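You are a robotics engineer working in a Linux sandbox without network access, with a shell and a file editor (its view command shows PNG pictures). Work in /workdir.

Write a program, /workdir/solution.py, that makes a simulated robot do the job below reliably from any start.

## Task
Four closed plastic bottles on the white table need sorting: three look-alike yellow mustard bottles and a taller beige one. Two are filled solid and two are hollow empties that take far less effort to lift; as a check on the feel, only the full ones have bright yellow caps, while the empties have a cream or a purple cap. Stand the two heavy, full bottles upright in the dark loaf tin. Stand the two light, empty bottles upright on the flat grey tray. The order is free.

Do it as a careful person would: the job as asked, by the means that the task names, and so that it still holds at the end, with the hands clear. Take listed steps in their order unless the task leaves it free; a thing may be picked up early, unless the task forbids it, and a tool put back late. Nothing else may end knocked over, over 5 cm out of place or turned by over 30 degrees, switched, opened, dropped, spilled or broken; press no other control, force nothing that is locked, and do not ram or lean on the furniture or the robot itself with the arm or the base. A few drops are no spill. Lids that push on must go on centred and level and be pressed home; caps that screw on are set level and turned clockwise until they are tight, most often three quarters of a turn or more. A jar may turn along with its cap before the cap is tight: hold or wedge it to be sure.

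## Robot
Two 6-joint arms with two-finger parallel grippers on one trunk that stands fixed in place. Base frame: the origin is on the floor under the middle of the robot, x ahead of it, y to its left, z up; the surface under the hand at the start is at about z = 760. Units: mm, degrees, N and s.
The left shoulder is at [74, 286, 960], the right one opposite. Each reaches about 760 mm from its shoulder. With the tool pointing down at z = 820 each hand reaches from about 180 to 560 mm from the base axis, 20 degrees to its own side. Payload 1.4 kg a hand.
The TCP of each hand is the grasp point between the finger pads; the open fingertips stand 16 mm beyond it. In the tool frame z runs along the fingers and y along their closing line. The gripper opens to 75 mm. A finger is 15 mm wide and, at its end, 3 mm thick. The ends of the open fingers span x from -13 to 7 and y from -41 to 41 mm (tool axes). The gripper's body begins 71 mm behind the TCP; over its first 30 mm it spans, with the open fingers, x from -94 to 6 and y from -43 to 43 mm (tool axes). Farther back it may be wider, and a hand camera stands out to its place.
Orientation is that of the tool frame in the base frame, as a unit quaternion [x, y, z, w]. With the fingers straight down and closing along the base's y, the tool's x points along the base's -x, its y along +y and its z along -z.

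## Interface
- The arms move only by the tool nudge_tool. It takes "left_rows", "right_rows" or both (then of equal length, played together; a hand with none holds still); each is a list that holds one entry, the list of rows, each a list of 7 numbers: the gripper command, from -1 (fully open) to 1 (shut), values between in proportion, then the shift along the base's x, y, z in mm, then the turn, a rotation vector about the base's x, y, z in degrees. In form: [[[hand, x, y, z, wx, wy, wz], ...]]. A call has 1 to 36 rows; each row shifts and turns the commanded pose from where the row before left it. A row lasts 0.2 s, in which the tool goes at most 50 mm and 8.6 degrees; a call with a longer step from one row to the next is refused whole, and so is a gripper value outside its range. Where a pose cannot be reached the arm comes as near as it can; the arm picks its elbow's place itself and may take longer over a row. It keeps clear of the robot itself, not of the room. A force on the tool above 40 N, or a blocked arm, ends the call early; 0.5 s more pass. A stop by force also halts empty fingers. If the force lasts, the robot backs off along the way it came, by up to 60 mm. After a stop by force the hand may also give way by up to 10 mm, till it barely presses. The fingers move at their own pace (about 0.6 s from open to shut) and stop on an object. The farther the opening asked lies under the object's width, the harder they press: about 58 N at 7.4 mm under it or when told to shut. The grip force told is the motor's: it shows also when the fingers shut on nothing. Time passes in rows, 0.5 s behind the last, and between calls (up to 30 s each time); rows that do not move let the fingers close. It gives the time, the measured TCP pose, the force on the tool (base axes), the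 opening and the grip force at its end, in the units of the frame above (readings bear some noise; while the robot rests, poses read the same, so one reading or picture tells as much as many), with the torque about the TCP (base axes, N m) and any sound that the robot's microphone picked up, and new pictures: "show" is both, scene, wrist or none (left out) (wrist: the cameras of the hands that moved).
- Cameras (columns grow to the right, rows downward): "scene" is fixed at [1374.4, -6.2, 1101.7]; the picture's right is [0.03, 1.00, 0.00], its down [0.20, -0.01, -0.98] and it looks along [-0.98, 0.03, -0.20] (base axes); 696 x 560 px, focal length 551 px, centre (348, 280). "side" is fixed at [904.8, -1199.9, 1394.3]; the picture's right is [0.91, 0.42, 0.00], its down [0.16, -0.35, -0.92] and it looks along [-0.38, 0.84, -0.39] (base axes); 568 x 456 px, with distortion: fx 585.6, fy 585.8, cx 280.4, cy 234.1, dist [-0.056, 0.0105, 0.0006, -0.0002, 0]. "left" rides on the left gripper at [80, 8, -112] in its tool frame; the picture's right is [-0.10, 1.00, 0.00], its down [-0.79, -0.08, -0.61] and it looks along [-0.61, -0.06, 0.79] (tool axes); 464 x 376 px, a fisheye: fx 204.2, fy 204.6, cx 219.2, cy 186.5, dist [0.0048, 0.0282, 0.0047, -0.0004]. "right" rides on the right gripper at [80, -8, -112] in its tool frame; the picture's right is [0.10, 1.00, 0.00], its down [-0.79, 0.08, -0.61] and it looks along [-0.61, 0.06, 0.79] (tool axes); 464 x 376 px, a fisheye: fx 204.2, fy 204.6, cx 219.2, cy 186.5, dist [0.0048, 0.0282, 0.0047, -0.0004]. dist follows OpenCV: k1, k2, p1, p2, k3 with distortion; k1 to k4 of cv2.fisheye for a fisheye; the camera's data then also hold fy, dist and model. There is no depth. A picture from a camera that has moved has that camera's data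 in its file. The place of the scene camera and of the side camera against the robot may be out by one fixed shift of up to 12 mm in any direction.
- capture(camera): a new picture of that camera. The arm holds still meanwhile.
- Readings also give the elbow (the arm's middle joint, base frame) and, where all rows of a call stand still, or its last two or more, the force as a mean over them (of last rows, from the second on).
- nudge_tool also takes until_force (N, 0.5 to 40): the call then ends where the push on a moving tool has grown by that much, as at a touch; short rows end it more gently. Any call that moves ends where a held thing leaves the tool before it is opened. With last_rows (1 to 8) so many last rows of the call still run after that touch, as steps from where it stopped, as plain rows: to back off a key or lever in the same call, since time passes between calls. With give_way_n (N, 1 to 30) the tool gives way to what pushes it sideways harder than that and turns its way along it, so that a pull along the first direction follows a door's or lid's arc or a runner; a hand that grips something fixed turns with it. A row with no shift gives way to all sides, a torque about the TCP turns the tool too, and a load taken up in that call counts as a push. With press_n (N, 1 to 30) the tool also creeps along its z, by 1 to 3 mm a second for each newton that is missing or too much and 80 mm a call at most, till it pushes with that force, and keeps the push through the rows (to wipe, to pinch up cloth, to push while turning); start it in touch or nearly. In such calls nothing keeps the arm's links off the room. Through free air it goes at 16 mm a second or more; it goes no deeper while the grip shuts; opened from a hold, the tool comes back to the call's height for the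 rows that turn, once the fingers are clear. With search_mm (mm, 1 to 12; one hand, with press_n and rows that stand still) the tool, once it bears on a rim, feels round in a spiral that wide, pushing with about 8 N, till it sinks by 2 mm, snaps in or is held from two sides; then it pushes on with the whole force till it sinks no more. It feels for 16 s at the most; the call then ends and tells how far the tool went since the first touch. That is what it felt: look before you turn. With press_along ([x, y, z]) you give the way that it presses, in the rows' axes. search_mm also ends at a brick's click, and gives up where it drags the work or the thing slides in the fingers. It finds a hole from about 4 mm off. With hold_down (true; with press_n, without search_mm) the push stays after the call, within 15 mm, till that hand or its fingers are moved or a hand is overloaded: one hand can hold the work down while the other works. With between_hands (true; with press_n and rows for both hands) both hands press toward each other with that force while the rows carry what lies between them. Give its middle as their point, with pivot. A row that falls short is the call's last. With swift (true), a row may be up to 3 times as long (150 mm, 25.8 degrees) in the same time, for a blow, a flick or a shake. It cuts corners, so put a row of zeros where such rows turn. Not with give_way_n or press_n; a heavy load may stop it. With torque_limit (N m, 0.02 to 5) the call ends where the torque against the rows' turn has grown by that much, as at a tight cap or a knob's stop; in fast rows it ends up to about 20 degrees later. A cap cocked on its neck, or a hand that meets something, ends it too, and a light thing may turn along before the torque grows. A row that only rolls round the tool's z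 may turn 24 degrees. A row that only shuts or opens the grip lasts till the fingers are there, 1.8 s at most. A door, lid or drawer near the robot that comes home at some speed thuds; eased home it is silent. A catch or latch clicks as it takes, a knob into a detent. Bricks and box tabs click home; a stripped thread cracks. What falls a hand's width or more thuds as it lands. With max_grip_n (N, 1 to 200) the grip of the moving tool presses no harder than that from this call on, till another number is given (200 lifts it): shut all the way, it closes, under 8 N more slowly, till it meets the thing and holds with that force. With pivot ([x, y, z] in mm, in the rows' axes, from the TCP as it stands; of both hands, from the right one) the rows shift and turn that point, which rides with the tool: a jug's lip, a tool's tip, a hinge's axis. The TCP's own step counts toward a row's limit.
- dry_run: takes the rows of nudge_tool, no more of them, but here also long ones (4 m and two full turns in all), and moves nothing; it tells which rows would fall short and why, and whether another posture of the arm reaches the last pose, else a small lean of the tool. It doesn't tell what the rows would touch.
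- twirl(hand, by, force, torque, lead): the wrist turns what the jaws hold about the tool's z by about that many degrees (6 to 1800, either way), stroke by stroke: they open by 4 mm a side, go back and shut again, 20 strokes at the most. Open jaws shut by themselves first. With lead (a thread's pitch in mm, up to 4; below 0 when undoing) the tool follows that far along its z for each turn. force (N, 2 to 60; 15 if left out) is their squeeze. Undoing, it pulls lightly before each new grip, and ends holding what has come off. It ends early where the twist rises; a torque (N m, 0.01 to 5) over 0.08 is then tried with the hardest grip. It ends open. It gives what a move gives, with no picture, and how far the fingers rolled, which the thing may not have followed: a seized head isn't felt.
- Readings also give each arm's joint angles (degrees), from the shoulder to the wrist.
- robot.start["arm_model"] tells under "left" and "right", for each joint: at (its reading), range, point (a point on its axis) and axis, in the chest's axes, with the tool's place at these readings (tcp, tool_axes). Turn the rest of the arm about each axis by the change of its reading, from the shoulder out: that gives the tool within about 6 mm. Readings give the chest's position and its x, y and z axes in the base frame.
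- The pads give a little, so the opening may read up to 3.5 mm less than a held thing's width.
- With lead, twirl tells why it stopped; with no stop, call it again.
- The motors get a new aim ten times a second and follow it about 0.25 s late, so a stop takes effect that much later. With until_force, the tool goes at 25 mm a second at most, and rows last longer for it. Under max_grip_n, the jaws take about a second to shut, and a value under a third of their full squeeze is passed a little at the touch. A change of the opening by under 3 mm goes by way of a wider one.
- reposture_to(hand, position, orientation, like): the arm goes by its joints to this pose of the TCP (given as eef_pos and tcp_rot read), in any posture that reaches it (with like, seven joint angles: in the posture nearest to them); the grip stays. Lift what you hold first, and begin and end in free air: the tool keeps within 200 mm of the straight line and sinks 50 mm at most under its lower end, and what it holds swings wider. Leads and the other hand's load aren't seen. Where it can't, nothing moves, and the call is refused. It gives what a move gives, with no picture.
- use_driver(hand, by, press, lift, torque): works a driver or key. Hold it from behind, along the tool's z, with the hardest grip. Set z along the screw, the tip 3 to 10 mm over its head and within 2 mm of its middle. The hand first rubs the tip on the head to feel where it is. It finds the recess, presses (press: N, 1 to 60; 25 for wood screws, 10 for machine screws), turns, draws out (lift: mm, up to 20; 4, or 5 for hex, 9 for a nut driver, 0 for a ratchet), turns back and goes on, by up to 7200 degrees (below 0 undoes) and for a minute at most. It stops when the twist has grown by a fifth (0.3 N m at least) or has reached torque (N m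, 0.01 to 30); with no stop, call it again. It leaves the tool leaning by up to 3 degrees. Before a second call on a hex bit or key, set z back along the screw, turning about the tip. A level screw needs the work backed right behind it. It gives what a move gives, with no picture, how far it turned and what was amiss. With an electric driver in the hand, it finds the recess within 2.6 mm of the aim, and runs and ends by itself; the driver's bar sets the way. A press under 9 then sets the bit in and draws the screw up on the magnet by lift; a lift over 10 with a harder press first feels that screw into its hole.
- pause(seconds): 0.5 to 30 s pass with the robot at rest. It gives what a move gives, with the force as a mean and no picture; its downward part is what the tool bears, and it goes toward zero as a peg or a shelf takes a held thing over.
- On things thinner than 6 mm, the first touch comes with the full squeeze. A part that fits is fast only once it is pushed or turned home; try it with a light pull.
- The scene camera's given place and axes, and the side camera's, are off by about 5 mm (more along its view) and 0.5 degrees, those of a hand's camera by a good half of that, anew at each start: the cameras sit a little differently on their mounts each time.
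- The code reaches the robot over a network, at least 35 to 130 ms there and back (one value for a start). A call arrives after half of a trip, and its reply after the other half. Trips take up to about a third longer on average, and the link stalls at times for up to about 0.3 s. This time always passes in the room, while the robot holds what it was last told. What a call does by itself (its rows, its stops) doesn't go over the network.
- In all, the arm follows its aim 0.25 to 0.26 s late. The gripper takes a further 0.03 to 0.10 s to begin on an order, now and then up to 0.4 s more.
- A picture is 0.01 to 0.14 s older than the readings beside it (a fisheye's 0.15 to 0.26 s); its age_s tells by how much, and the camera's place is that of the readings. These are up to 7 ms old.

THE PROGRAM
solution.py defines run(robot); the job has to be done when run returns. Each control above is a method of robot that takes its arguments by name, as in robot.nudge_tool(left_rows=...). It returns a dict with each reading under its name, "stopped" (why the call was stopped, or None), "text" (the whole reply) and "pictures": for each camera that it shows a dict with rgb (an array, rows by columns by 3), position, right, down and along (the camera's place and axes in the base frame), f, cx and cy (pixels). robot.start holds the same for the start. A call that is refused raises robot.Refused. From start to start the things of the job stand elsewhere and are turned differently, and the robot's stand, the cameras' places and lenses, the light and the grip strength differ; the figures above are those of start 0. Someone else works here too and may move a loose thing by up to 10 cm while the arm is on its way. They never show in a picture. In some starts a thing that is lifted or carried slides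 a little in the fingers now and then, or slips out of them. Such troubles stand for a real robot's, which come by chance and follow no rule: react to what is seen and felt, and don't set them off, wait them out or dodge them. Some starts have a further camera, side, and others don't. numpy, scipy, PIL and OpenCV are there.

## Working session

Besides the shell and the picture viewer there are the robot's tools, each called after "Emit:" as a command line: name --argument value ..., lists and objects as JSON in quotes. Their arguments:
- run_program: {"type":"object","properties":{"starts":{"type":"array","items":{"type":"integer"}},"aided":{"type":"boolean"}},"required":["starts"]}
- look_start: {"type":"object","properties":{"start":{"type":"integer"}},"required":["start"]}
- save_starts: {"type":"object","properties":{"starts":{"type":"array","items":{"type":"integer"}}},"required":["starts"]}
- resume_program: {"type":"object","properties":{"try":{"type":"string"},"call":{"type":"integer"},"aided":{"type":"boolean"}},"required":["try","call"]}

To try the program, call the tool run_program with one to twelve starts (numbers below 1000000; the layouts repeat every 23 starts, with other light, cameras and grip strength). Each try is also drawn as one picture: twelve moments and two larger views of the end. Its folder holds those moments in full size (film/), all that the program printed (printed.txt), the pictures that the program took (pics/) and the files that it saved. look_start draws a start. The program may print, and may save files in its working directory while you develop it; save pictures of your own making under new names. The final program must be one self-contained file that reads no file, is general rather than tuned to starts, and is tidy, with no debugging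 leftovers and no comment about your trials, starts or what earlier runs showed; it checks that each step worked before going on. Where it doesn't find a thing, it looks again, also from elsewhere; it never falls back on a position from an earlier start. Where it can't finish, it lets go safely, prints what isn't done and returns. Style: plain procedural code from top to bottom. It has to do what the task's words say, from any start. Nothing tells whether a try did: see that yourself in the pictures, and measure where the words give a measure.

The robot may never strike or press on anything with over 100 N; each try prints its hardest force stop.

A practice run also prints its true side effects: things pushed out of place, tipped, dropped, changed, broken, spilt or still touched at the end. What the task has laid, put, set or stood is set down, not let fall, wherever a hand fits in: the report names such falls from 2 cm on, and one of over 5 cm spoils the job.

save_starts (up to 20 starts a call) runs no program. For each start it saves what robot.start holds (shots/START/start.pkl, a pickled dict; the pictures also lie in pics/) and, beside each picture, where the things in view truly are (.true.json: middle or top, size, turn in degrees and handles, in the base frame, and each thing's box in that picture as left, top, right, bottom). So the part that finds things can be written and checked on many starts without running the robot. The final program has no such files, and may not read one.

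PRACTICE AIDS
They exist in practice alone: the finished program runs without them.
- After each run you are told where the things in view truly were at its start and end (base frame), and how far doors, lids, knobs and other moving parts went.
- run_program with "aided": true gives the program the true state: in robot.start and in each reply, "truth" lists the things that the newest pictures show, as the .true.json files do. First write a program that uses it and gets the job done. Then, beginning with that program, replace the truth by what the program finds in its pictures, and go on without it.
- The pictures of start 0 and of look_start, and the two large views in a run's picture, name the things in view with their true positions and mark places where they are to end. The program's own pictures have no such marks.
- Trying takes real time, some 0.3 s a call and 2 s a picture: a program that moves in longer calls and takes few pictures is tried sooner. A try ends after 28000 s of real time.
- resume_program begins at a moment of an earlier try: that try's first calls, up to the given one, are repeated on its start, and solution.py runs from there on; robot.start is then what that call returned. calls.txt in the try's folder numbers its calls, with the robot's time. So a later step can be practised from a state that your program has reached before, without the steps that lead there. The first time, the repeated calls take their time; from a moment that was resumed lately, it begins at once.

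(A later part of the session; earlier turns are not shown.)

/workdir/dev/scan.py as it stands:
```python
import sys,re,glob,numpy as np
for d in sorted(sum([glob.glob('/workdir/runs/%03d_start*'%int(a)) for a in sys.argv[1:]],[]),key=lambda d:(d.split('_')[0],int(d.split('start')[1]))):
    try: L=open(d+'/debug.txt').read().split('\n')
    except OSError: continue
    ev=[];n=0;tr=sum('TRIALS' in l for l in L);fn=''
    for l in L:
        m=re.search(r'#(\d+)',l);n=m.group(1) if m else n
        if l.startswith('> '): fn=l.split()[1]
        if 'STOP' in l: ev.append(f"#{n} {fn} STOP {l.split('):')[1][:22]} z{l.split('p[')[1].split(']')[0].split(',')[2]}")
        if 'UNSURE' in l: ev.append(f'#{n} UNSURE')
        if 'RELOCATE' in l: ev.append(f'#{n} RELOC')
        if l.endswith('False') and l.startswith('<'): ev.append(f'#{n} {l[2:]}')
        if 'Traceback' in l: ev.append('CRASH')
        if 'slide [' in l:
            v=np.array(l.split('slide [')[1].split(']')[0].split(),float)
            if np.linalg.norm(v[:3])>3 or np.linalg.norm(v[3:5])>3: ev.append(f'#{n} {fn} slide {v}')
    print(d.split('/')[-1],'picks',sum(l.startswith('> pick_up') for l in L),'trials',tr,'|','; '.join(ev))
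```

View /workdir/view/a.png

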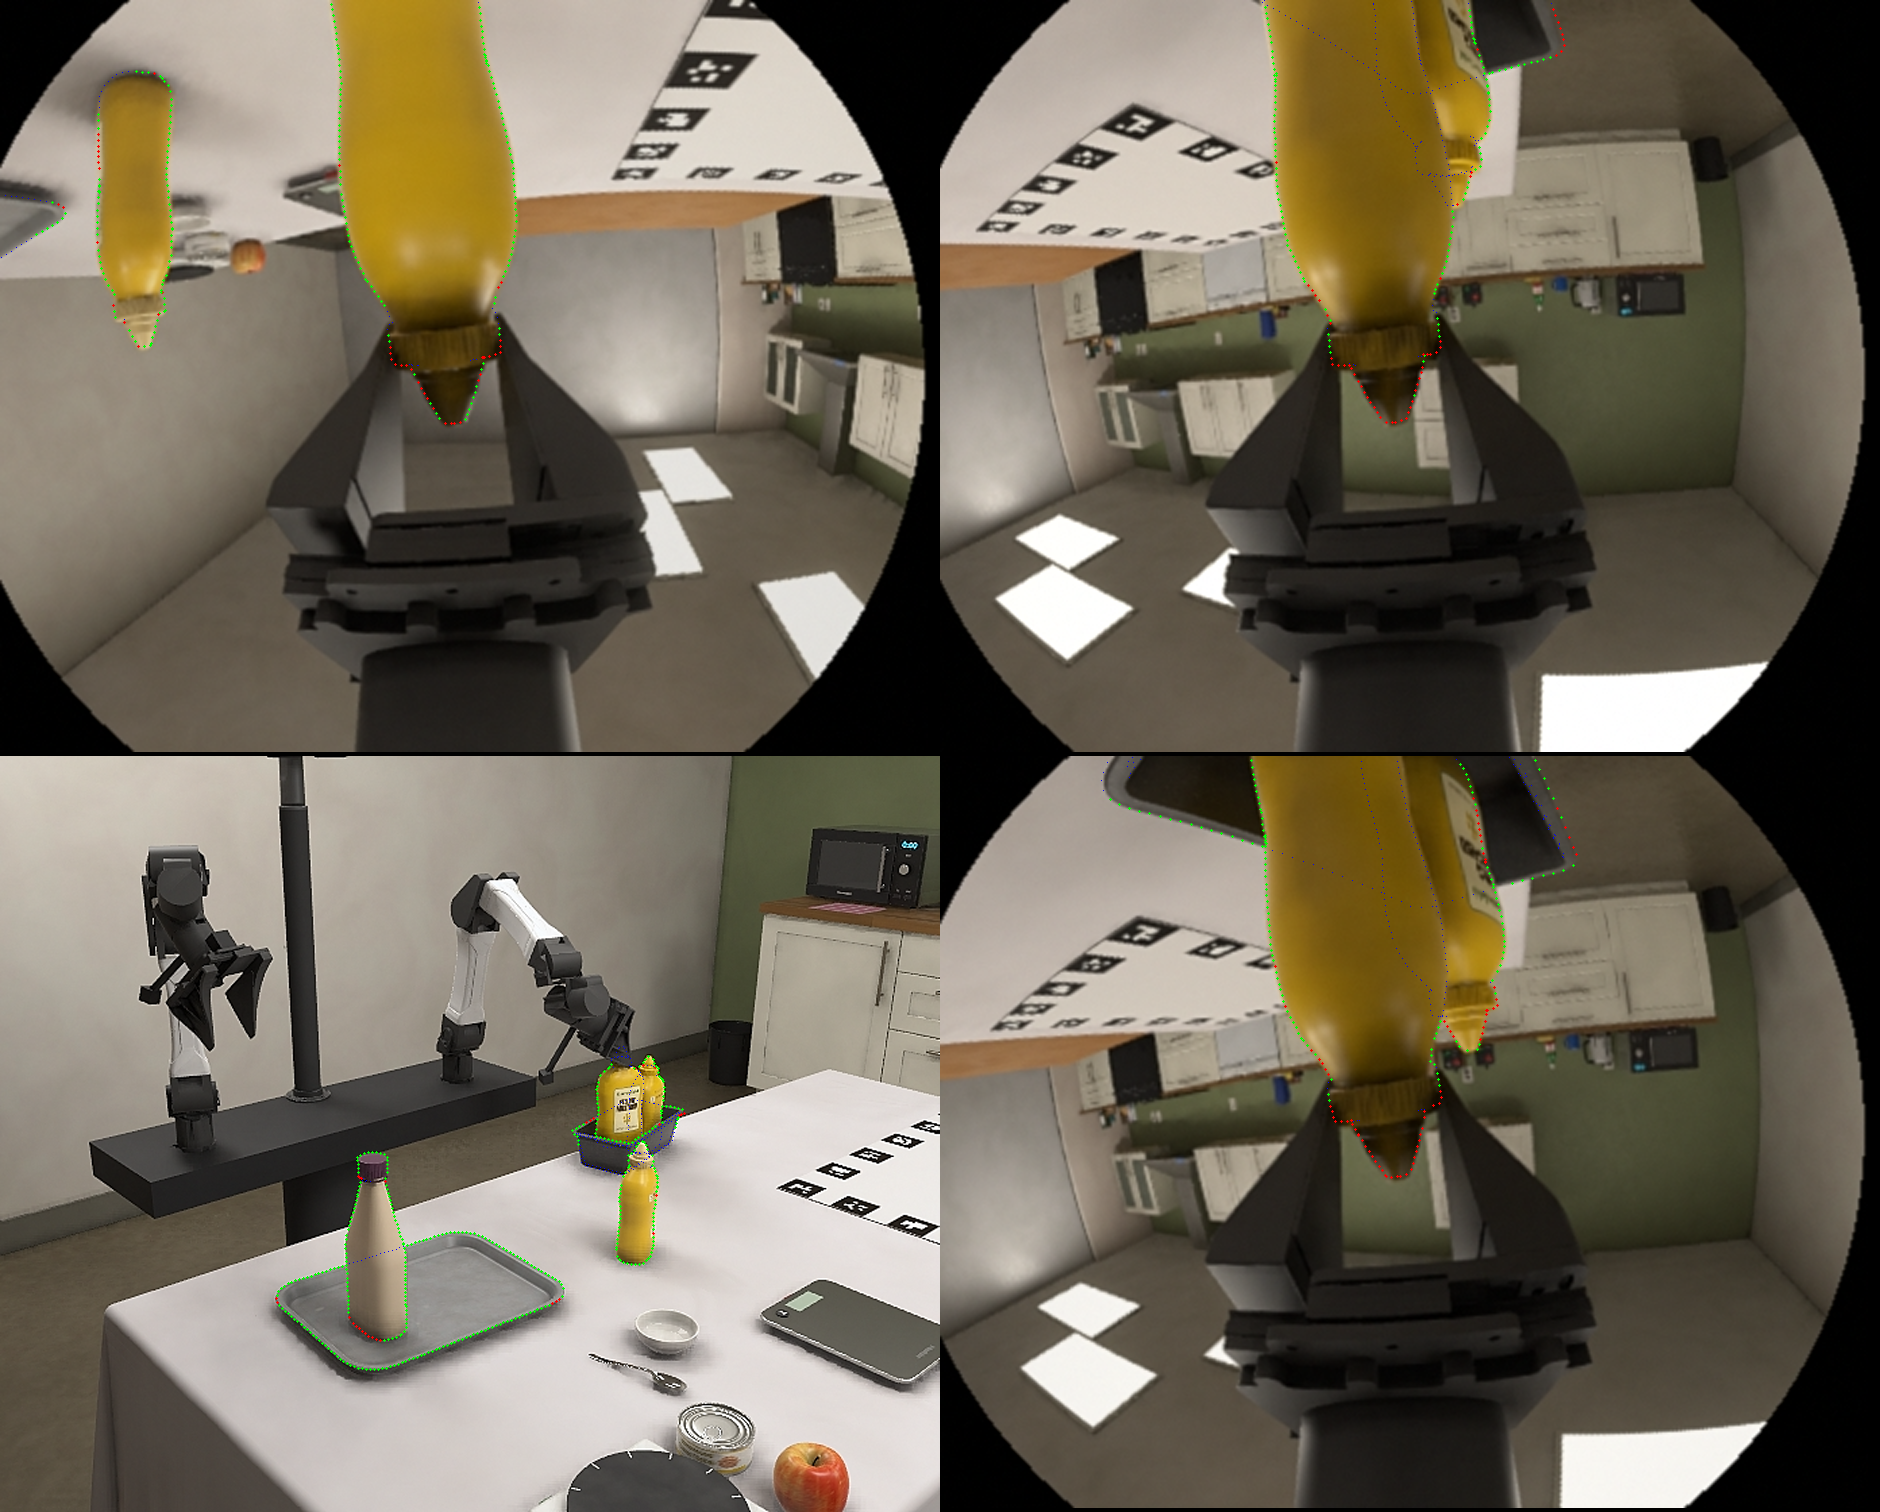

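Emit:
run_program --starts '[23,24,25,26,27,28,29,30,31,33,34,35]' --aided true

```text
start 23: the program ran to its end; ended at 403 s after 310 calls; force stops 0; side effects: none; picture: runs/012_start23/film.png
truly, at the start (base frame, mm): cleanser bottle middle [281.0, -74.0, 881.0], turned -57.0 degrees; object tray middle [529.0, -347.0, 771.0], turned -17.0 degrees; mild mustard bottle middle [360.0, 168.0, 840.0], turned 4.0 degrees; loaf tin top [464.0, 378.0, 764.0], turned -26.0 degrees; mustard bottle middle [466.0, -5.0, 840.0], turned 39.0 degrees; honey mustard bottle middle [656.0, -37.0, 840.0], turned -67.0 degrees; cleanser cap middle [281.0, -74.0, 995.0], turned -57.0 degrees; nozzle cap middle [360.0, 168.0, 929.0], turned 4.0 degrees; nozzle cap middle [466.0, -5.0, 929.0], turned 39.0 degrees; loaf tin middle [464.0, 378.0, 795.0], turned -26.0 degrees; nozzle cap middle [656.0, -37.0, 929.0], turned -67.0 degrees
truly, at the end (base frame, mm): cleanser bottle middle [472.0, -330.0, 885.0], turned -112.0 degrees; object tray middle [529.0, -347.0, 771.0], turned -17.0 degrees; mild mustard bottle middle [410.0, 399.0, 844.0], turned -1.0 degrees; loaf tin top [464.0, 378.0, 764.0], turned -26.0 degrees; mustard bottle middle [511.0, 354.0, 844.0], turned 3.0 degrees; honey mustard bottle middle [603.0, -395.0, 844.0], turned -109.0 degrees; cleanser cap middle [472.0, -330.0, 999.0], turned -112.0 degrees; nozzle cap middle [410.0, 399.0, 933.0], turned -1.0 degrees; nozzle cap middle [511.0, 354.0, 933.0], turned 3.0 degrees; nozzle cap middle [603.0, -395.0, 933.0], turned -109.0 degrees; loaf tin middle [464.0, 378.0, 795.0], turned -26.0 degrees
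truly, parts that move: kitchen scale tare button slides from 0 (shut) to 2 (open) mm: -0 at the start, -0 to -0 on the way, -0 at the end; turntable button slides from 0 (shut) to 2 (open) mm: -0 at the start, -0 to -0 on the way, -0 at the end

start 24: the program ran to its end; ended at 403 s after 314 calls; force stops 0; side effects: none; picture: runs/012_start24/film.png
truly, at the start (base frame, mm): cleanser bottle middle [512.0, -30.0, 881.0], turned 144.0 degrees; object tray middle [603.0, -414.0, 771.0], turned 87.0 degrees; mild mustard bottle middle [424.0, 190.0, 840.0], turned 87.0 degrees; mustard bottle middle [679.0, 85.0, 840.0], turned 8.0 degrees; honey mustard bottle middle [663.0, -32.0, 840.0], turned -127.0 degrees; nozzle cap middle [424.0, 190.0, 929.0], turned 87.0 degrees; cleanser cap middle [512.0, -30.0, 995.0], turned 144.0 degrees; nozzle cap middle [663.0, -32.0, 929.0], turned -127.0 degrees; nozzle cap middle [679.0, 85.0, 929.0], turned 8.0 degrees
truly, at the end (base frame, mm): cleanser bottle middle [654.0, -489.0, 885.0], turned 87.0 degrees; object tray middle [603.0, -414.0, 771.0], turned 87.0 degrees; mild mustard bottle middle [573.0, 356.0, 844.0], turned 28.0 degrees; loaf tin top [623.0, 352.0, 764.0], turned 174.0 degrees; mustard bottle middle [669.0, 345.0, 844.0], turned 24.0 degrees; honey mustard bottle middle [596.0, -340.0, 844.0], turned 176.0 degrees; nozzle cap middle [573.0, 356.0, 933.0], turned 28.0 degrees; nozzle cap middle [596.0, -340.0, 933.0], turned 176.0 degrees; cleanser cap middle [654.0, -489.0, 999.0], turned 87.0 degrees; nozzle cap middle [669.0, 345.0, 933.0], turned 24.0 degrees; loaf tin middle [623.0, 352.0, 795.0], turned 174.0 degrees
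truly, parts that move: kitchen scale tare button slides from 0 (shut) to 2 (open) mm: -0 at the start, -0 to -0 on the way, -0 at the end; scale power button slides from 0 (shut) to 2 (open) mm: -0 at the start, -0 to -0 on the way, -0 at the end

start 25: the program ran to its end; ended at 397 s after 293 calls; force stops 0; side effects: none; picture: runs/012_start25/film.png
truly, at the start (base frame, mm): cleanser bottle middle [407.0, 2.0, 881.0], turned -109.0 degrees; object tray middle [536.0, -329.0, 771.0], turned 23.0 degrees; mild mustard bottle middle [428.0, 158.0, 840.0], turned -117.0 degrees; loaf tin top [561.0, 367.0, 764.0], turned 38.0 degrees; mustard bottle middle [633.0, 148.0, 840.0], turned 34.0 degrees; honey mustard bottle middle [608.0, -16.0, 840.0], turned 170.0 degrees; cleanser cap middle [407.0, 2.0, 995.0], turned -109.0 degrees; nozzle cap middle [428.0, 158.0, 929.0], turned -117.0 degrees; nozzle cap middle [608.0, -16.0, 929.0], turned 170.0 degrees; nozzle cap middle [633.0, 148.0, 929.0], turned 34.0 degrees
truly, at the end (base frame, mm): cleanser bottle middle [614.0, -339.0, 885.0], turned -156.0 degrees; object tray middle [536.0, -329.0, 771.0], turned 23.0 degrees; mild mustard bottle middle [606.0, 399.0, 844.0], turned -109.0 degrees; loaf tin top [561.0, 367.0, 764.0], turned 38.0 degrees; mustard bottle middle [524.0, 335.0, 844.0], turned 62.0 degrees; honey mustard bottle middle [464.0, -341.0, 844.0], turned 87.0 degrees; nozzle cap middle [464.0, -341.0, 933.0], turned 87.0 degrees; nozzle cap middle [524.0, 335.0, 933.0], turned 62.0 degrees; cleanser cap middle [614.0, -339.0, 999.0], turned -156.0 degrees; nozzle cap middle [607.0, 399.0, 933.0], turned -109.0 degrees; loaf tin middle [561.0, 367.0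, 795.0], turned 38.0 degrees
truly, parts that move: kitchen scale tare button slides from 0 (shut) to 2 (open) mm: -0 at the start, -0 to -0 on the way, -0 at the end

start 26: the program ran to its end; ended at 398 s after 297 calls; force stops 0; side effects: none; picture: runs/012_start26/film.png
truly, at the start (base frame, mm): cleanser bottle middle [483.0, 56.0, 881.0], turned -143.0 degrees; object tray middle [487.0, -322.0, 771.0], turned 90.0 degrees; mild mustard bottle middle [380.0, 140.0, 840.0], turned -93.0 degrees; loaf tin top [491.0, 390.0, 764.0], turned 29.0 degrees; mustard bottle middle [498.0, 193.0, 840.0], turned 83.0 degrees; honey mustard bottle middle [657.0, 93.0, 840.0], turned 58.0 degrees; nozzle cap middle [380.0, 140.0, 929.0], turned -93.0 degrees; nozzle cap middle [498.0, 193.0, 929.0], turned 83.0 degrees; cleanser cap middle [483.0, 56.0, 995.0], turned -143.0 degrees; loaf tin middle [491.0, 390.0, 795.0], turned 29.0 degrees; nozzle cap middle [657.0, 93.0, 929.0], turned 58.0 degrees
truly, at the end (base frame, mm): cleanser bottle middle [513.0, -409.0, 885.0], turned 180.0 degrees; object tray middle [487.0, -322.0, 771.0], turned 90.0 degrees; mild mustard bottle middle [533.0, 415.0, 844.0], turned -2.0 degrees; loaf tin top [491.0, 390.0, 764.0], turned 29.0 degrees; mustard bottle middle [446.0, 367.0, 844.0], turned 175.0 degrees; honey mustard bottle middle [469.0, -241.0, 844.0], turned 9.0 degrees; cleanser cap middle [513.0, -409.0, 999.0], turned 180.0 degrees; nozzle cap middle [446.0, 367.0, 933.0], turned 175.0 degrees; nozzle cap middle [469.0, -241.0, 933.0], turned 9.0 degrees; nozzle cap middle [533.0, 415.0, 933.0], turned -2.0 degrees; loaf tin middle [491.0, 390.0, 795.0], turned 29.0 degrees
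truly, parts that move: scale power button slides from 0 (shut) to 2 (open) mm: -0 at the start, -0 to -0 on the way, -0 at the end; kitchen scale tare button slides from 0 (shut) to 2 (open) mm: -0 at the start, -0 to -0 on the way, -0 at the end

start 27: the program ran to its end; ended at 375 s after 277 calls; force stops 0; side effects: none; picture: runs/012_start27/film.png
truly, at the start (base frame, mm): cleanser bottle middle [590.0, -226.0, 881.0], turned -15.0 degrees; object tray middle [546.0, -462.0, 771.0], turned -176.0 degrees; mild mustard bottle middle [408.0, -17.0, 840.0], turned -151.0 degrees; loaf tin top [445.0, 233.0, 764.0], turned 89.0 degrees; mustard bottle middle [542.0, 12.0, 840.0], turned -178.0 degrees; honey mustard bottle middle [679.0, 13.0, 840.0], turned 45.0 degrees; loaf tin middle [445.0, 233.0, 795.0], turned 89.0 degrees; nozzle cap middle [408.0, -17.0, 929.0], turned -151.0 degrees; cleanser cap middle [590.0, -226.0, 995.0], turned -15.0 degrees; nozzle cap middle [542.0, 12.0, 929.0], turned -178.0 degrees
truly, at the end (base frame, mm): cleanser bottle middle [620.0, -480.0, 885.0], turned -47.0 degrees; object tray middle [546.0, -462.0, 771.0], turned -176.0 degrees; mild mustard bottle middle [458.0, 284.0, 844.0], turned -91.0 degrees; loaf tin top [445.0, 233.0, 764.0], turned 89.0 degrees; mustard bottle middle [444.0, 185.0, 844.0], turned -118.0 degrees; honey mustard bottle middle [477.0, -445.0, 844.0], turned 51.0 degrees; nozzle cap middle [477.0, -445.0, 933.0], turned 51.0 degrees; nozzle cap middle [458.0, 284.0, 933.0], turned -91.0 degrees; nozzle cap middle [444.0, 185.0, 933.0], turned -118.0 degrees; cleanser cap middle [620.0, -480.0, 999.0], turned -47.0 degrees; loaf tin middle [445.0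, 233.0, 795.0], turned 89.0 degrees
truly, parts that move: scale power button slides from 0 (shut) to 2 (open) mm: -0 at the start, -0 to -0 on the way, -0 at the end; kitchen scale tare button slides from 0 (shut) to 2 (open) mm: -0 at the start, -0 to -0 on the way, -0 at the end

start 28: the program ran to its end; ended at 450 s after 314 calls; force stops 0; side effects: none; picture: runs/012_start28/film.png
truly, at the start (base frame, mm): cleanser bottle middle [487.0, 192.0, 881.0], turned 163.0 degrees; object tray middle [474.0, -182.0, 771.0], turned 4.0 degrees; mild mustard bottle middle [376.0, 389.0, 840.0], turned 75.0 degrees; loaf tin top [466.0, 588.0, 764.0], turned 29.0 degrees; mustard bottle middle [493.0, 406.0, 840.0], turned -6.0 degrees; honey mustard bottle middle [681.0, 332.0, 840.0], turned -40.0 degrees; nozzle cap middle [376.0, 389.0, 929.0], turned 75.0 degrees; cleanser cap middle [487.0, 192.0, 995.0], turned 163.0 degrees; nozzle cap middle [493.0, 406.0, 929.0], turned -6.0 degrees; loaf tin middle [466.0, 588.0, 795.0], turned 29.0 degrees; nozzle cap middle [681.0, 332.0, 929.0], turned -40.0 degrees
truly, at the end (base frame, mm): cleanser bottle middle [577.0, -197.0, 885.0], turned 93.0 degrees; object tray middle [474.0, -182.0, 771.0], turned 4.0 degrees; mild mustard bottle middle [419.0, 561.0, 844.0], turned 58.0 degrees; loaf tin top [466.0, 588.0, 764.0], turned 29.0 degrees; mustard bottle middle [510.0, 612.0, 844.0], turned -1.0 degrees; honey mustard bottle middle [412.0, -191.0, 844.0], turned -88.0 degrees; nozzle cap middle [419.0, 561.0, 933.0], turned 58.0 degrees; nozzle cap middle [412.0, -191.0, 933.0], turned -88.0 degrees; cleanser cap middle [577.0, -197.0, 999.0], turned 93.0 degrees; nozzle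 cap middle [510.0, 612.0, 933.0], turned -1.0 degrees; loaf tin middle [466.0, 588.0, 795.0], turned 29.0 degrees
truly, parts that move: kitchen scale tare button slides from 0 (shut) to 2 (open) mm: -0 at the start, -0 to -0 on the way, -0 at the end; scale power button slides from 0 (shut) to 2 (open) mm: -0 at the start, -0 to -0 on the way, -0 at the end

start 29: the program ran to its end; ended at 436 s after 336 calls; force stops 0; side effects: none; picture: runs/012_start29/film.png
truly, at the start (base frame, mm): cleanser bottle middle [542.0, 90.0, 881.0], turned 159.0 degrees; object tray middle [636.0, -195.0, 771.0], turned 74.0 degrees; mild mustard bottle middle [434.0, 216.0, 840.0], turned 109.0 degrees; loaf tin top [602.0, 455.0, 764.0], turned 15.0 degrees; mustard bottle middle [629.0, 215.0, 840.0], turned -65.0 degrees; honey mustard bottle middle [733.0, 179.0, 840.0], turned -64.0 degrees; nozzle cap middle [434.0, 216.0, 929.0], turned 109.0 degrees; cleanser cap middle [542.0, 90.0, 995.0], turned 159.0 degrees; nozzle cap middle [629.0, 215.0, 929.0], turned -65.0 degrees; nozzle cap middle [733.0, 179.0, 929.0], turned -64.0 degrees
truly, at the end (base frame, mm): cleanser bottle middle [645.0, -275.0, 885.0], turned 140.0 degrees; object tray middle [636.0, -195.0, 771.0], turned 74.0 degrees; mild mustard bottle middle [554.0, 440.0, 844.0], turned 165.0 degrees; loaf tin top [602.0, 455.0, 764.0], turned 15.0 degrees; mustard bottle middle [648.0, 464.0, 844.0], turned -11.0 degrees; honey mustard bottle middle [616.0, -112.0, 844.0], turned -106.0 degrees; nozzle cap middle [554.0, 440.0, 933.0], turned 165.0 degrees; cleanser cap middle [645.0, -275.0, 999.0], turned 140.0 degrees; nozzle cap middle [648.0, 464.0, 933.0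], turned -11.0 degrees; nozzle cap middle [616.0, -112.0, 933.0], turned -106.0 degrees; loaf tin middle [602.0, 455.0, 795.0], turned 15.0 degrees
truly, parts that move: scale power button slides from 0 (shut) to 2 (open) mm: -0 at the start, -0 to -0 on the way, -0 at the end; kitchen scale tare button slides from 0 (shut) to 2 (open) mm: -0 at the start, -0 to -0 on the way, -0 at the end

start 30: the program ran to its end; ended at 393 s after 287 calls; force stops 0; side effects: none; picture: runs/012_start30/film.png
truly, at the start (base frame, mm): cleanser bottle middle [529.0, 57.0, 881.0], turned -51.0 degrees; object tray middle [574.0, -159.0, 771.0], turned 3.0 degrees; mild mustard bottle middle [482.0, 180.0, 840.0], turned 18.0 degrees; loaf tin top [452.0, 521.0, 764.0], turned -5.0 degrees; mustard bottle middle [650.0, 277.0, 840.0], turned -99.0 degrees; honey mustard bottle middle [734.0, 152.0, 840.0], turned 59.0 degrees; nozzle cap middle [482.0, 180.0, 929.0], turned 18.0 degrees; cleanser cap middle [529.0, 57.0, 995.0], turned -51.0 degrees; nozzle cap middle [650.0, 277.0, 929.0], turned -99.0 degrees
truly, at the end (base frame, mm): cleanser bottle middle [665.0, -173.0, 885.0], turned -87.0 degrees; object tray middle [574.0, -159.0, 771.0], turned 3.0 degrees; mild mustard bottle middle [506.0, 516.0, 844.0], turned 26.0 degrees; loaf tin top [452.0, 521.0, 764.0], turned -5.0 degrees; mustard bottle middle [403.0, 523.0, 844.0], turned -160.0 degrees; honey mustard bottle middle [516.0, -147.0, 844.0], turned 35.0 degrees; nozzle cap middle [403.0, 523.0, 933.0], turned -160.0 degrees; nozzle cap middle [506.0, 516.0, 933.0], turned 26.0 degrees; nozzle cap middle [516.0, -147.0, 933.0], turned 35.0 degrees; loaf tin middle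 [452.0, 521.0, 795.0], turned -5.0 degrees; cleanser cap middle [665.0, -173.0, 999.0], turned -87.0 degrees
truly, parts that move: scale power button slides from 0 (shut) to 2 (open) mm: -0 at the start, -0 to -0 on the way, -0 at the end; kitchen scale tare button slides from 0 (shut) to 2 (open) mm: -0 at the start, -0 to -0 on the way, -0 at the end

start 31: the program ran to its end; ended at 411 s after 289 calls; force stops 0; side effects: none; picture: runs/012_start31/film.png
truly, at the start (base frame, mm): cleanser bottle middle [409.0, -32.0, 881.0], turned -10.0 degrees; object tray middle [504.0, -441.0, 771.0], turned 21.0 degrees; mild mustard bottle middle [405.0, 130.0, 840.0], turned 76.0 degrees; mustard bottle middle [531.0, 134.0, 840.0], turned 39.0 degrees; honey mustard bottle middle [648.0, -81.0, 840.0], turned -38.0 degrees; cleanser cap middle [409.0, -32.0, 995.0], turned -10.0 degrees; nozzle cap middle [405.0, 130.0, 929.0], turned 76.0 degrees; nozzle cap middle [531.0, 134.0, 929.0], turned 39.0 degrees; nozzle cap middle [648.0, -81.0, 929.0], turned -38.0 degrees; loaf tin middle [514.0, 362.0, 795.0], turned -60.0 degrees
truly, at the end (base frame, mm): cleanser bottle middle [593.0, -432.0, 885.0], turned -71.0 degrees; object tray middle [504.0, -441.0, 771.0], turned 21.0 degrees; mild mustard bottle middle [498.0, 411.0, 844.0], turned 121.0 degrees; loaf tin top [514.0, 362.0, 764.0], turned -60.0 degrees; mustard bottle middle [532.0, 314.0, 844.0], turned 112.0 degrees; honey mustard bottle middle [450.0, -466.0, 844.0], turned -43.0 degrees; nozzle cap middle [450.0, -466.0, 933.0], turned -43.0 degrees; nozzle cap middle [498.0, 411.0, 933.0], turned 121.0 degrees; cleanser cap middle [593.0, -432.0, 999.0],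 turned -71.0 degrees; nozzle cap middle [532.0, 314.0, 933.0], turned 112.0 degrees; loaf tin middle [514.0, 362.0, 795.0], turned -60.0 degrees
truly, parts that move: kitchen scale tare button slides from 0 (shut) to 2 (open) mm: -0 at the start, -0 to -0 on the way, -0 at the end; scale power button slides from 0 (shut) to 2 (open) mm: -0 at the start, -0 to -0 on the way, -0 at the end

start 33: the program ran to its end; ended at 420 s after 303 calls; force stops 0; side effects: none; picture: runs/012_start33/film.png
truly, at the start (base frame, mm): cleanser bottle middle [412.0, -5.0, 881.0], turned -89.0 degrees; object tray middle [528.0, -292.0, 771.0], turned 108.0 degrees; mild mustard bottle middle [334.0, 139.0, 840.0], turned -60.0 degrees; loaf tin top [435.0, 410.0, 764.0], turned -125.0 degrees; mustard bottle middle [531.0, 195.0, 840.0], turned -59.0 degrees; honey mustard bottle middle [668.0, 83.0, 840.0], turned -136.0 degrees; nozzle cap middle [334.0, 139.0, 929.0], turned -60.0 degrees; cleanser cap middle [412.0, -5.0, 995.0], turned -89.0 degrees; nozzle cap middle [531.0, 195.0, 929.0], turned -59.0 degrees; loaf tin middle [435.0, 410.0, 795.0], turned -125.0 degrees; nozzle cap middle [668.0, 83.0, 929.0], turned -136.0 degrees
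truly, at the end (base frame, mm): cleanser bottle middle [575.0, -364.0, 885.0], turned -156.0 degrees; object tray middle [528.0, -292.0, 771.0], turned 108.0 degrees; mild mustard bottle middle [403.0, 369.0, 844.0], turned 31.0 degrees; loaf tin top [435.0, 410.0, 764.0], turned -125.0 degrees; mustard bottle middle [468.0, 453.0, 844.0], turned 21.0 degrees; honey mustard bottle middle [490.0, -224.0, 844.0], turned -163.0 degrees; nozzle cap middle [403.0, 369.0, 933.0], turned 31.0 degrees; nozzle cap middle [468.0, 453.0, 933.0], turned 21.0 degrees; cleanser cap middle [575.0, -364.0, 999.0], turned -156.0 degrees; nozzle cap middle [490.0, -224.0, 933.0], turned -163.0 degrees; loaf tin middle [435.0, 410.0, 795.0], turned -125.0 degrees
truly, parts that move: kitchen scale tare button slides from 0 (shut) to 2 (open) mm: -0 at the start, -0 to -0 on the way, -0 at the end; scale power button slides from 0 (shut) to 2 (open) mm: -0 at the start, -0 to -0 on the way, -0 at the end

start 34: the program ran to its end; ended at 408 s after 295 calls; force stops 0; side effects: none; picture: runs/012_start34/film.png
truly, at the start (base frame, mm): cleanser bottle middle [436.0, 93.0, 881.0], turned -170.0 degrees; object tray middle [574.0, -147.0, 771.0], turned -4.0 degrees; mild mustard bottle middle [441.0, 210.0, 840.0], turned 83.0 degrees; loaf tin top [461.0, 443.0, 764.0], turned 154.0 degrees; mustard bottle middle [534.0, 259.0, 840.0], turned 104.0 degrees; honey mustard bottle middle [627.0, 139.0, 840.0], turned 52.0 degrees; nozzle cap middle [441.0, 210.0, 929.0], turned 83.0 degrees; cleanser cap middle [436.0, 93.0, 995.0], turned -170.0 degrees; nozzle cap middle [534.0, 259.0, 929.0], turned 104.0 degrees; loaf tin middle [461.0, 443.0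, 795.0], turned 154.0 degrees; nozzle cap middle [627.0, 139.0, 929.0], turned 52.0 degrees
truly, at the end (base frame, mm): cleanser bottle middle [646.0, -192.0, 885.0], turned 170.0 degrees; object tray middle [574.0, -147.0, 771.0], turned -4.0 degrees; mild mustard bottle middle [414.0, 466.0, 844.0], turned 121.0 degrees; loaf tin top [461.0, 443.0, 764.0], turned 154.0 degrees; mustard bottle middle [505.0, 417.0, 844.0], turned 124.0 degrees; honey mustard bottle middle [512.0, -106.0, 844.0], turned 2.0 degrees; nozzle cap middle [414.0, 466.0, 933.0], turned 121.0 degrees; nozzle cap middle [505.0, 417.0, 933.0], turned 124.0 degrees; cleanser cap middle [646.0, -192.0, 999.0], turned 170.0 degrees; loaf tin middle [461.0, 443.0, 795.0], turned 154.0 degrees; nozzle cap middle [512.0, -106.0, 933.0], turned 2.0 degrees

start 35: the program ran to its end; ended at 405 s after 288 calls; force stops 0; side effects: none; picture: runs/012_start35/film.png
truly, at the start (base frame, mm): cleanser bottle middle [448.0, 99.0, 881.0], turned 13.0 degrees; object tray middle [498.0, -125.0, 771.0], turned 179.0 degrees; mild mustard bottle middle [342.0, 361.0, 840.0], turned 11.0 degrees; loaf tin top [461.0, 488.0, 764.0], turned -2.0 degrees; mustard bottle middle [498.0, 219.0, 840.0], turned -97.0 degrees; honey mustard bottle middle [711.0, 96.0, 840.0], turned -126.0 degrees; nozzle cap middle [342.0, 361.0, 929.0], turned 11.0 degrees; cleanser cap middle [448.0, 99.0, 995.0], turned 13.0 degrees; nozzle cap middle [498.0, 219.0, 929.0], turned -97.0 degrees; loaf tin middle [461.0, 488.0, 795.0], turned -2.0 degrees; nozzle cap middle [711.0, 96.0, 929.0], turned -126.0 degrees
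truly, at the end (base frame, mm): cleanser bottle middle [564.0, -171.0, 885.0], turned -2.0 degrees; object tray middle [498.0, -125.0, 771.0], turned 179.0 degrees; mild mustard bottle middle [409.0, 489.0, 844.0], turned -29.0 degrees; loaf tin top [461.0, 488.0, 764.0], turned -1.0 degrees; mustard bottle middle [511.0, 484.0, 844.0], turned -33.0 degrees; honey mustard bottle middle [429.0, -107.0, 844.0], turned -119.0 degrees; nozzle cap middle [409.0, 489.0, 933.0], turned -29.0 degrees; nozzle cap middle [511.0, 484.0, 933.0], turned -33.0 degrees; cleanser cap middle [564.0, -171.0, 999.0], turned -2.0 degrees; nozzle cap middle [429.0, -107.0, 933.0], turned -119.0 degrees; loaf tin middle [461.0, 488.0, 795.0], turned -1.0 degrees
truly, parts that move: scale power button slides from 0 (shut) to 2 (open) mm: -0 at the start, -0 to -0 on the way, -0 at the end; kitchen scale tare button slides from 0 (shut) to 2 (open) mm: -0 at the start, -0 to -0 on the way, -0 at the end
```

```bash
cd /workdir/dev; ls; wc -l p*.py; python3 scan.py 12 | head -100
```

```text
close.pkl
col.py
core.py
data.py
draw.py
ed.py
errs.pkl
exp1_body.py
exp2_body.py
kin.py
mk.sh
p1_head.py
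p2_see.py
p3_look.py
p4_plan.py
p5_job.py
p9_debug.py
rep.py
scan.py
shape.py
t1.py
t10.py
t11.py
t12.py
t13.py
t14.py
t15.py
t16.py
t17.py
t18.py
t19.py
t2.py
t20.py
t21.py
t22.py
t23.py
t24.py
t25.py
t26.py
t27.py
t28.py
t29.pkl
t29.py
t3.py
t4.py
t5.py
t6.py
t7.py
t8.py
t9.py
tips.pkl
tips.py
tips2.py
v1
v2
vis0.py
  306 p1_head.py
  406 p2_see.py
   85 p3_look.py
  143 p4_plan.py
  248 p5_job.py
   88 p9_debug.py
 1276 total
012_start23 picks 4 trials 1 | #42 deliver slide [ 1.3 -1.1  5.7  0.7 -1.4 -0. ]
012_start24 picks 4 trials 0 | #79 set_down slide [ 2.7  0.6 -5.6 -0.1  1.5  0.1]; #84 set_down slide [ 1.8  0.2 -4.  -0.1  1.1 -0. ]; #89 set_down slide [ 1.5  0.3 -3.9 -0.   1.   0.1]; #302 set_down slide [ 1.7 -2.1 -2.3  0.7  1.  -0.4]
012_start25 picks 4 trials 1 | 
012_start26 picks 4 trials 0 | 
012_start27 picks 4 trials 0 | 
012_start28 picks 4 trials 4 | #45 RELOC
012_start29 picks 4 trials 1 | 
012_start30 picks 4 trials 0 | #114 home_in slide [ 2.2 -0.2 -2.6 -1.5  1.1 -1.4]; #143 set_down slide [ 0.8 -3.2 -0.9  0.6  0.3 -1. ]; #235 deliver slide [ 0.6  2.8 -1.   0.2  0.3  0.6]; #260 home_in slide [ 1.5  1.2 -2.8 -0.9  1.1 -0.1]
012_start31 picks 4 trials 0 | 
012_start33 picks 4 trials 2 | #38 RELOC; #42 deliver slide [ 6.5  5.5 13.6 -3.9 -1.9 -1.7]; #48 home_in slide [-2.6 -0.2  2.3 -0.3 -0.7 -0.3]; #73 set_down slide [ 1.7 -0.3 -2.6  0.1  0.7 -0.1]; #255 deliver slide [ 3.8 -1.8  2.9  0.4  0.4 -0.6]
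012_start34 picks 4 trials 1 | #60 home_in slide [ 1.1 -0.4 -2.8 -0.7  0.7 -0.5]
012_start35 picks 4 trials 1 | #9 RELOC
```

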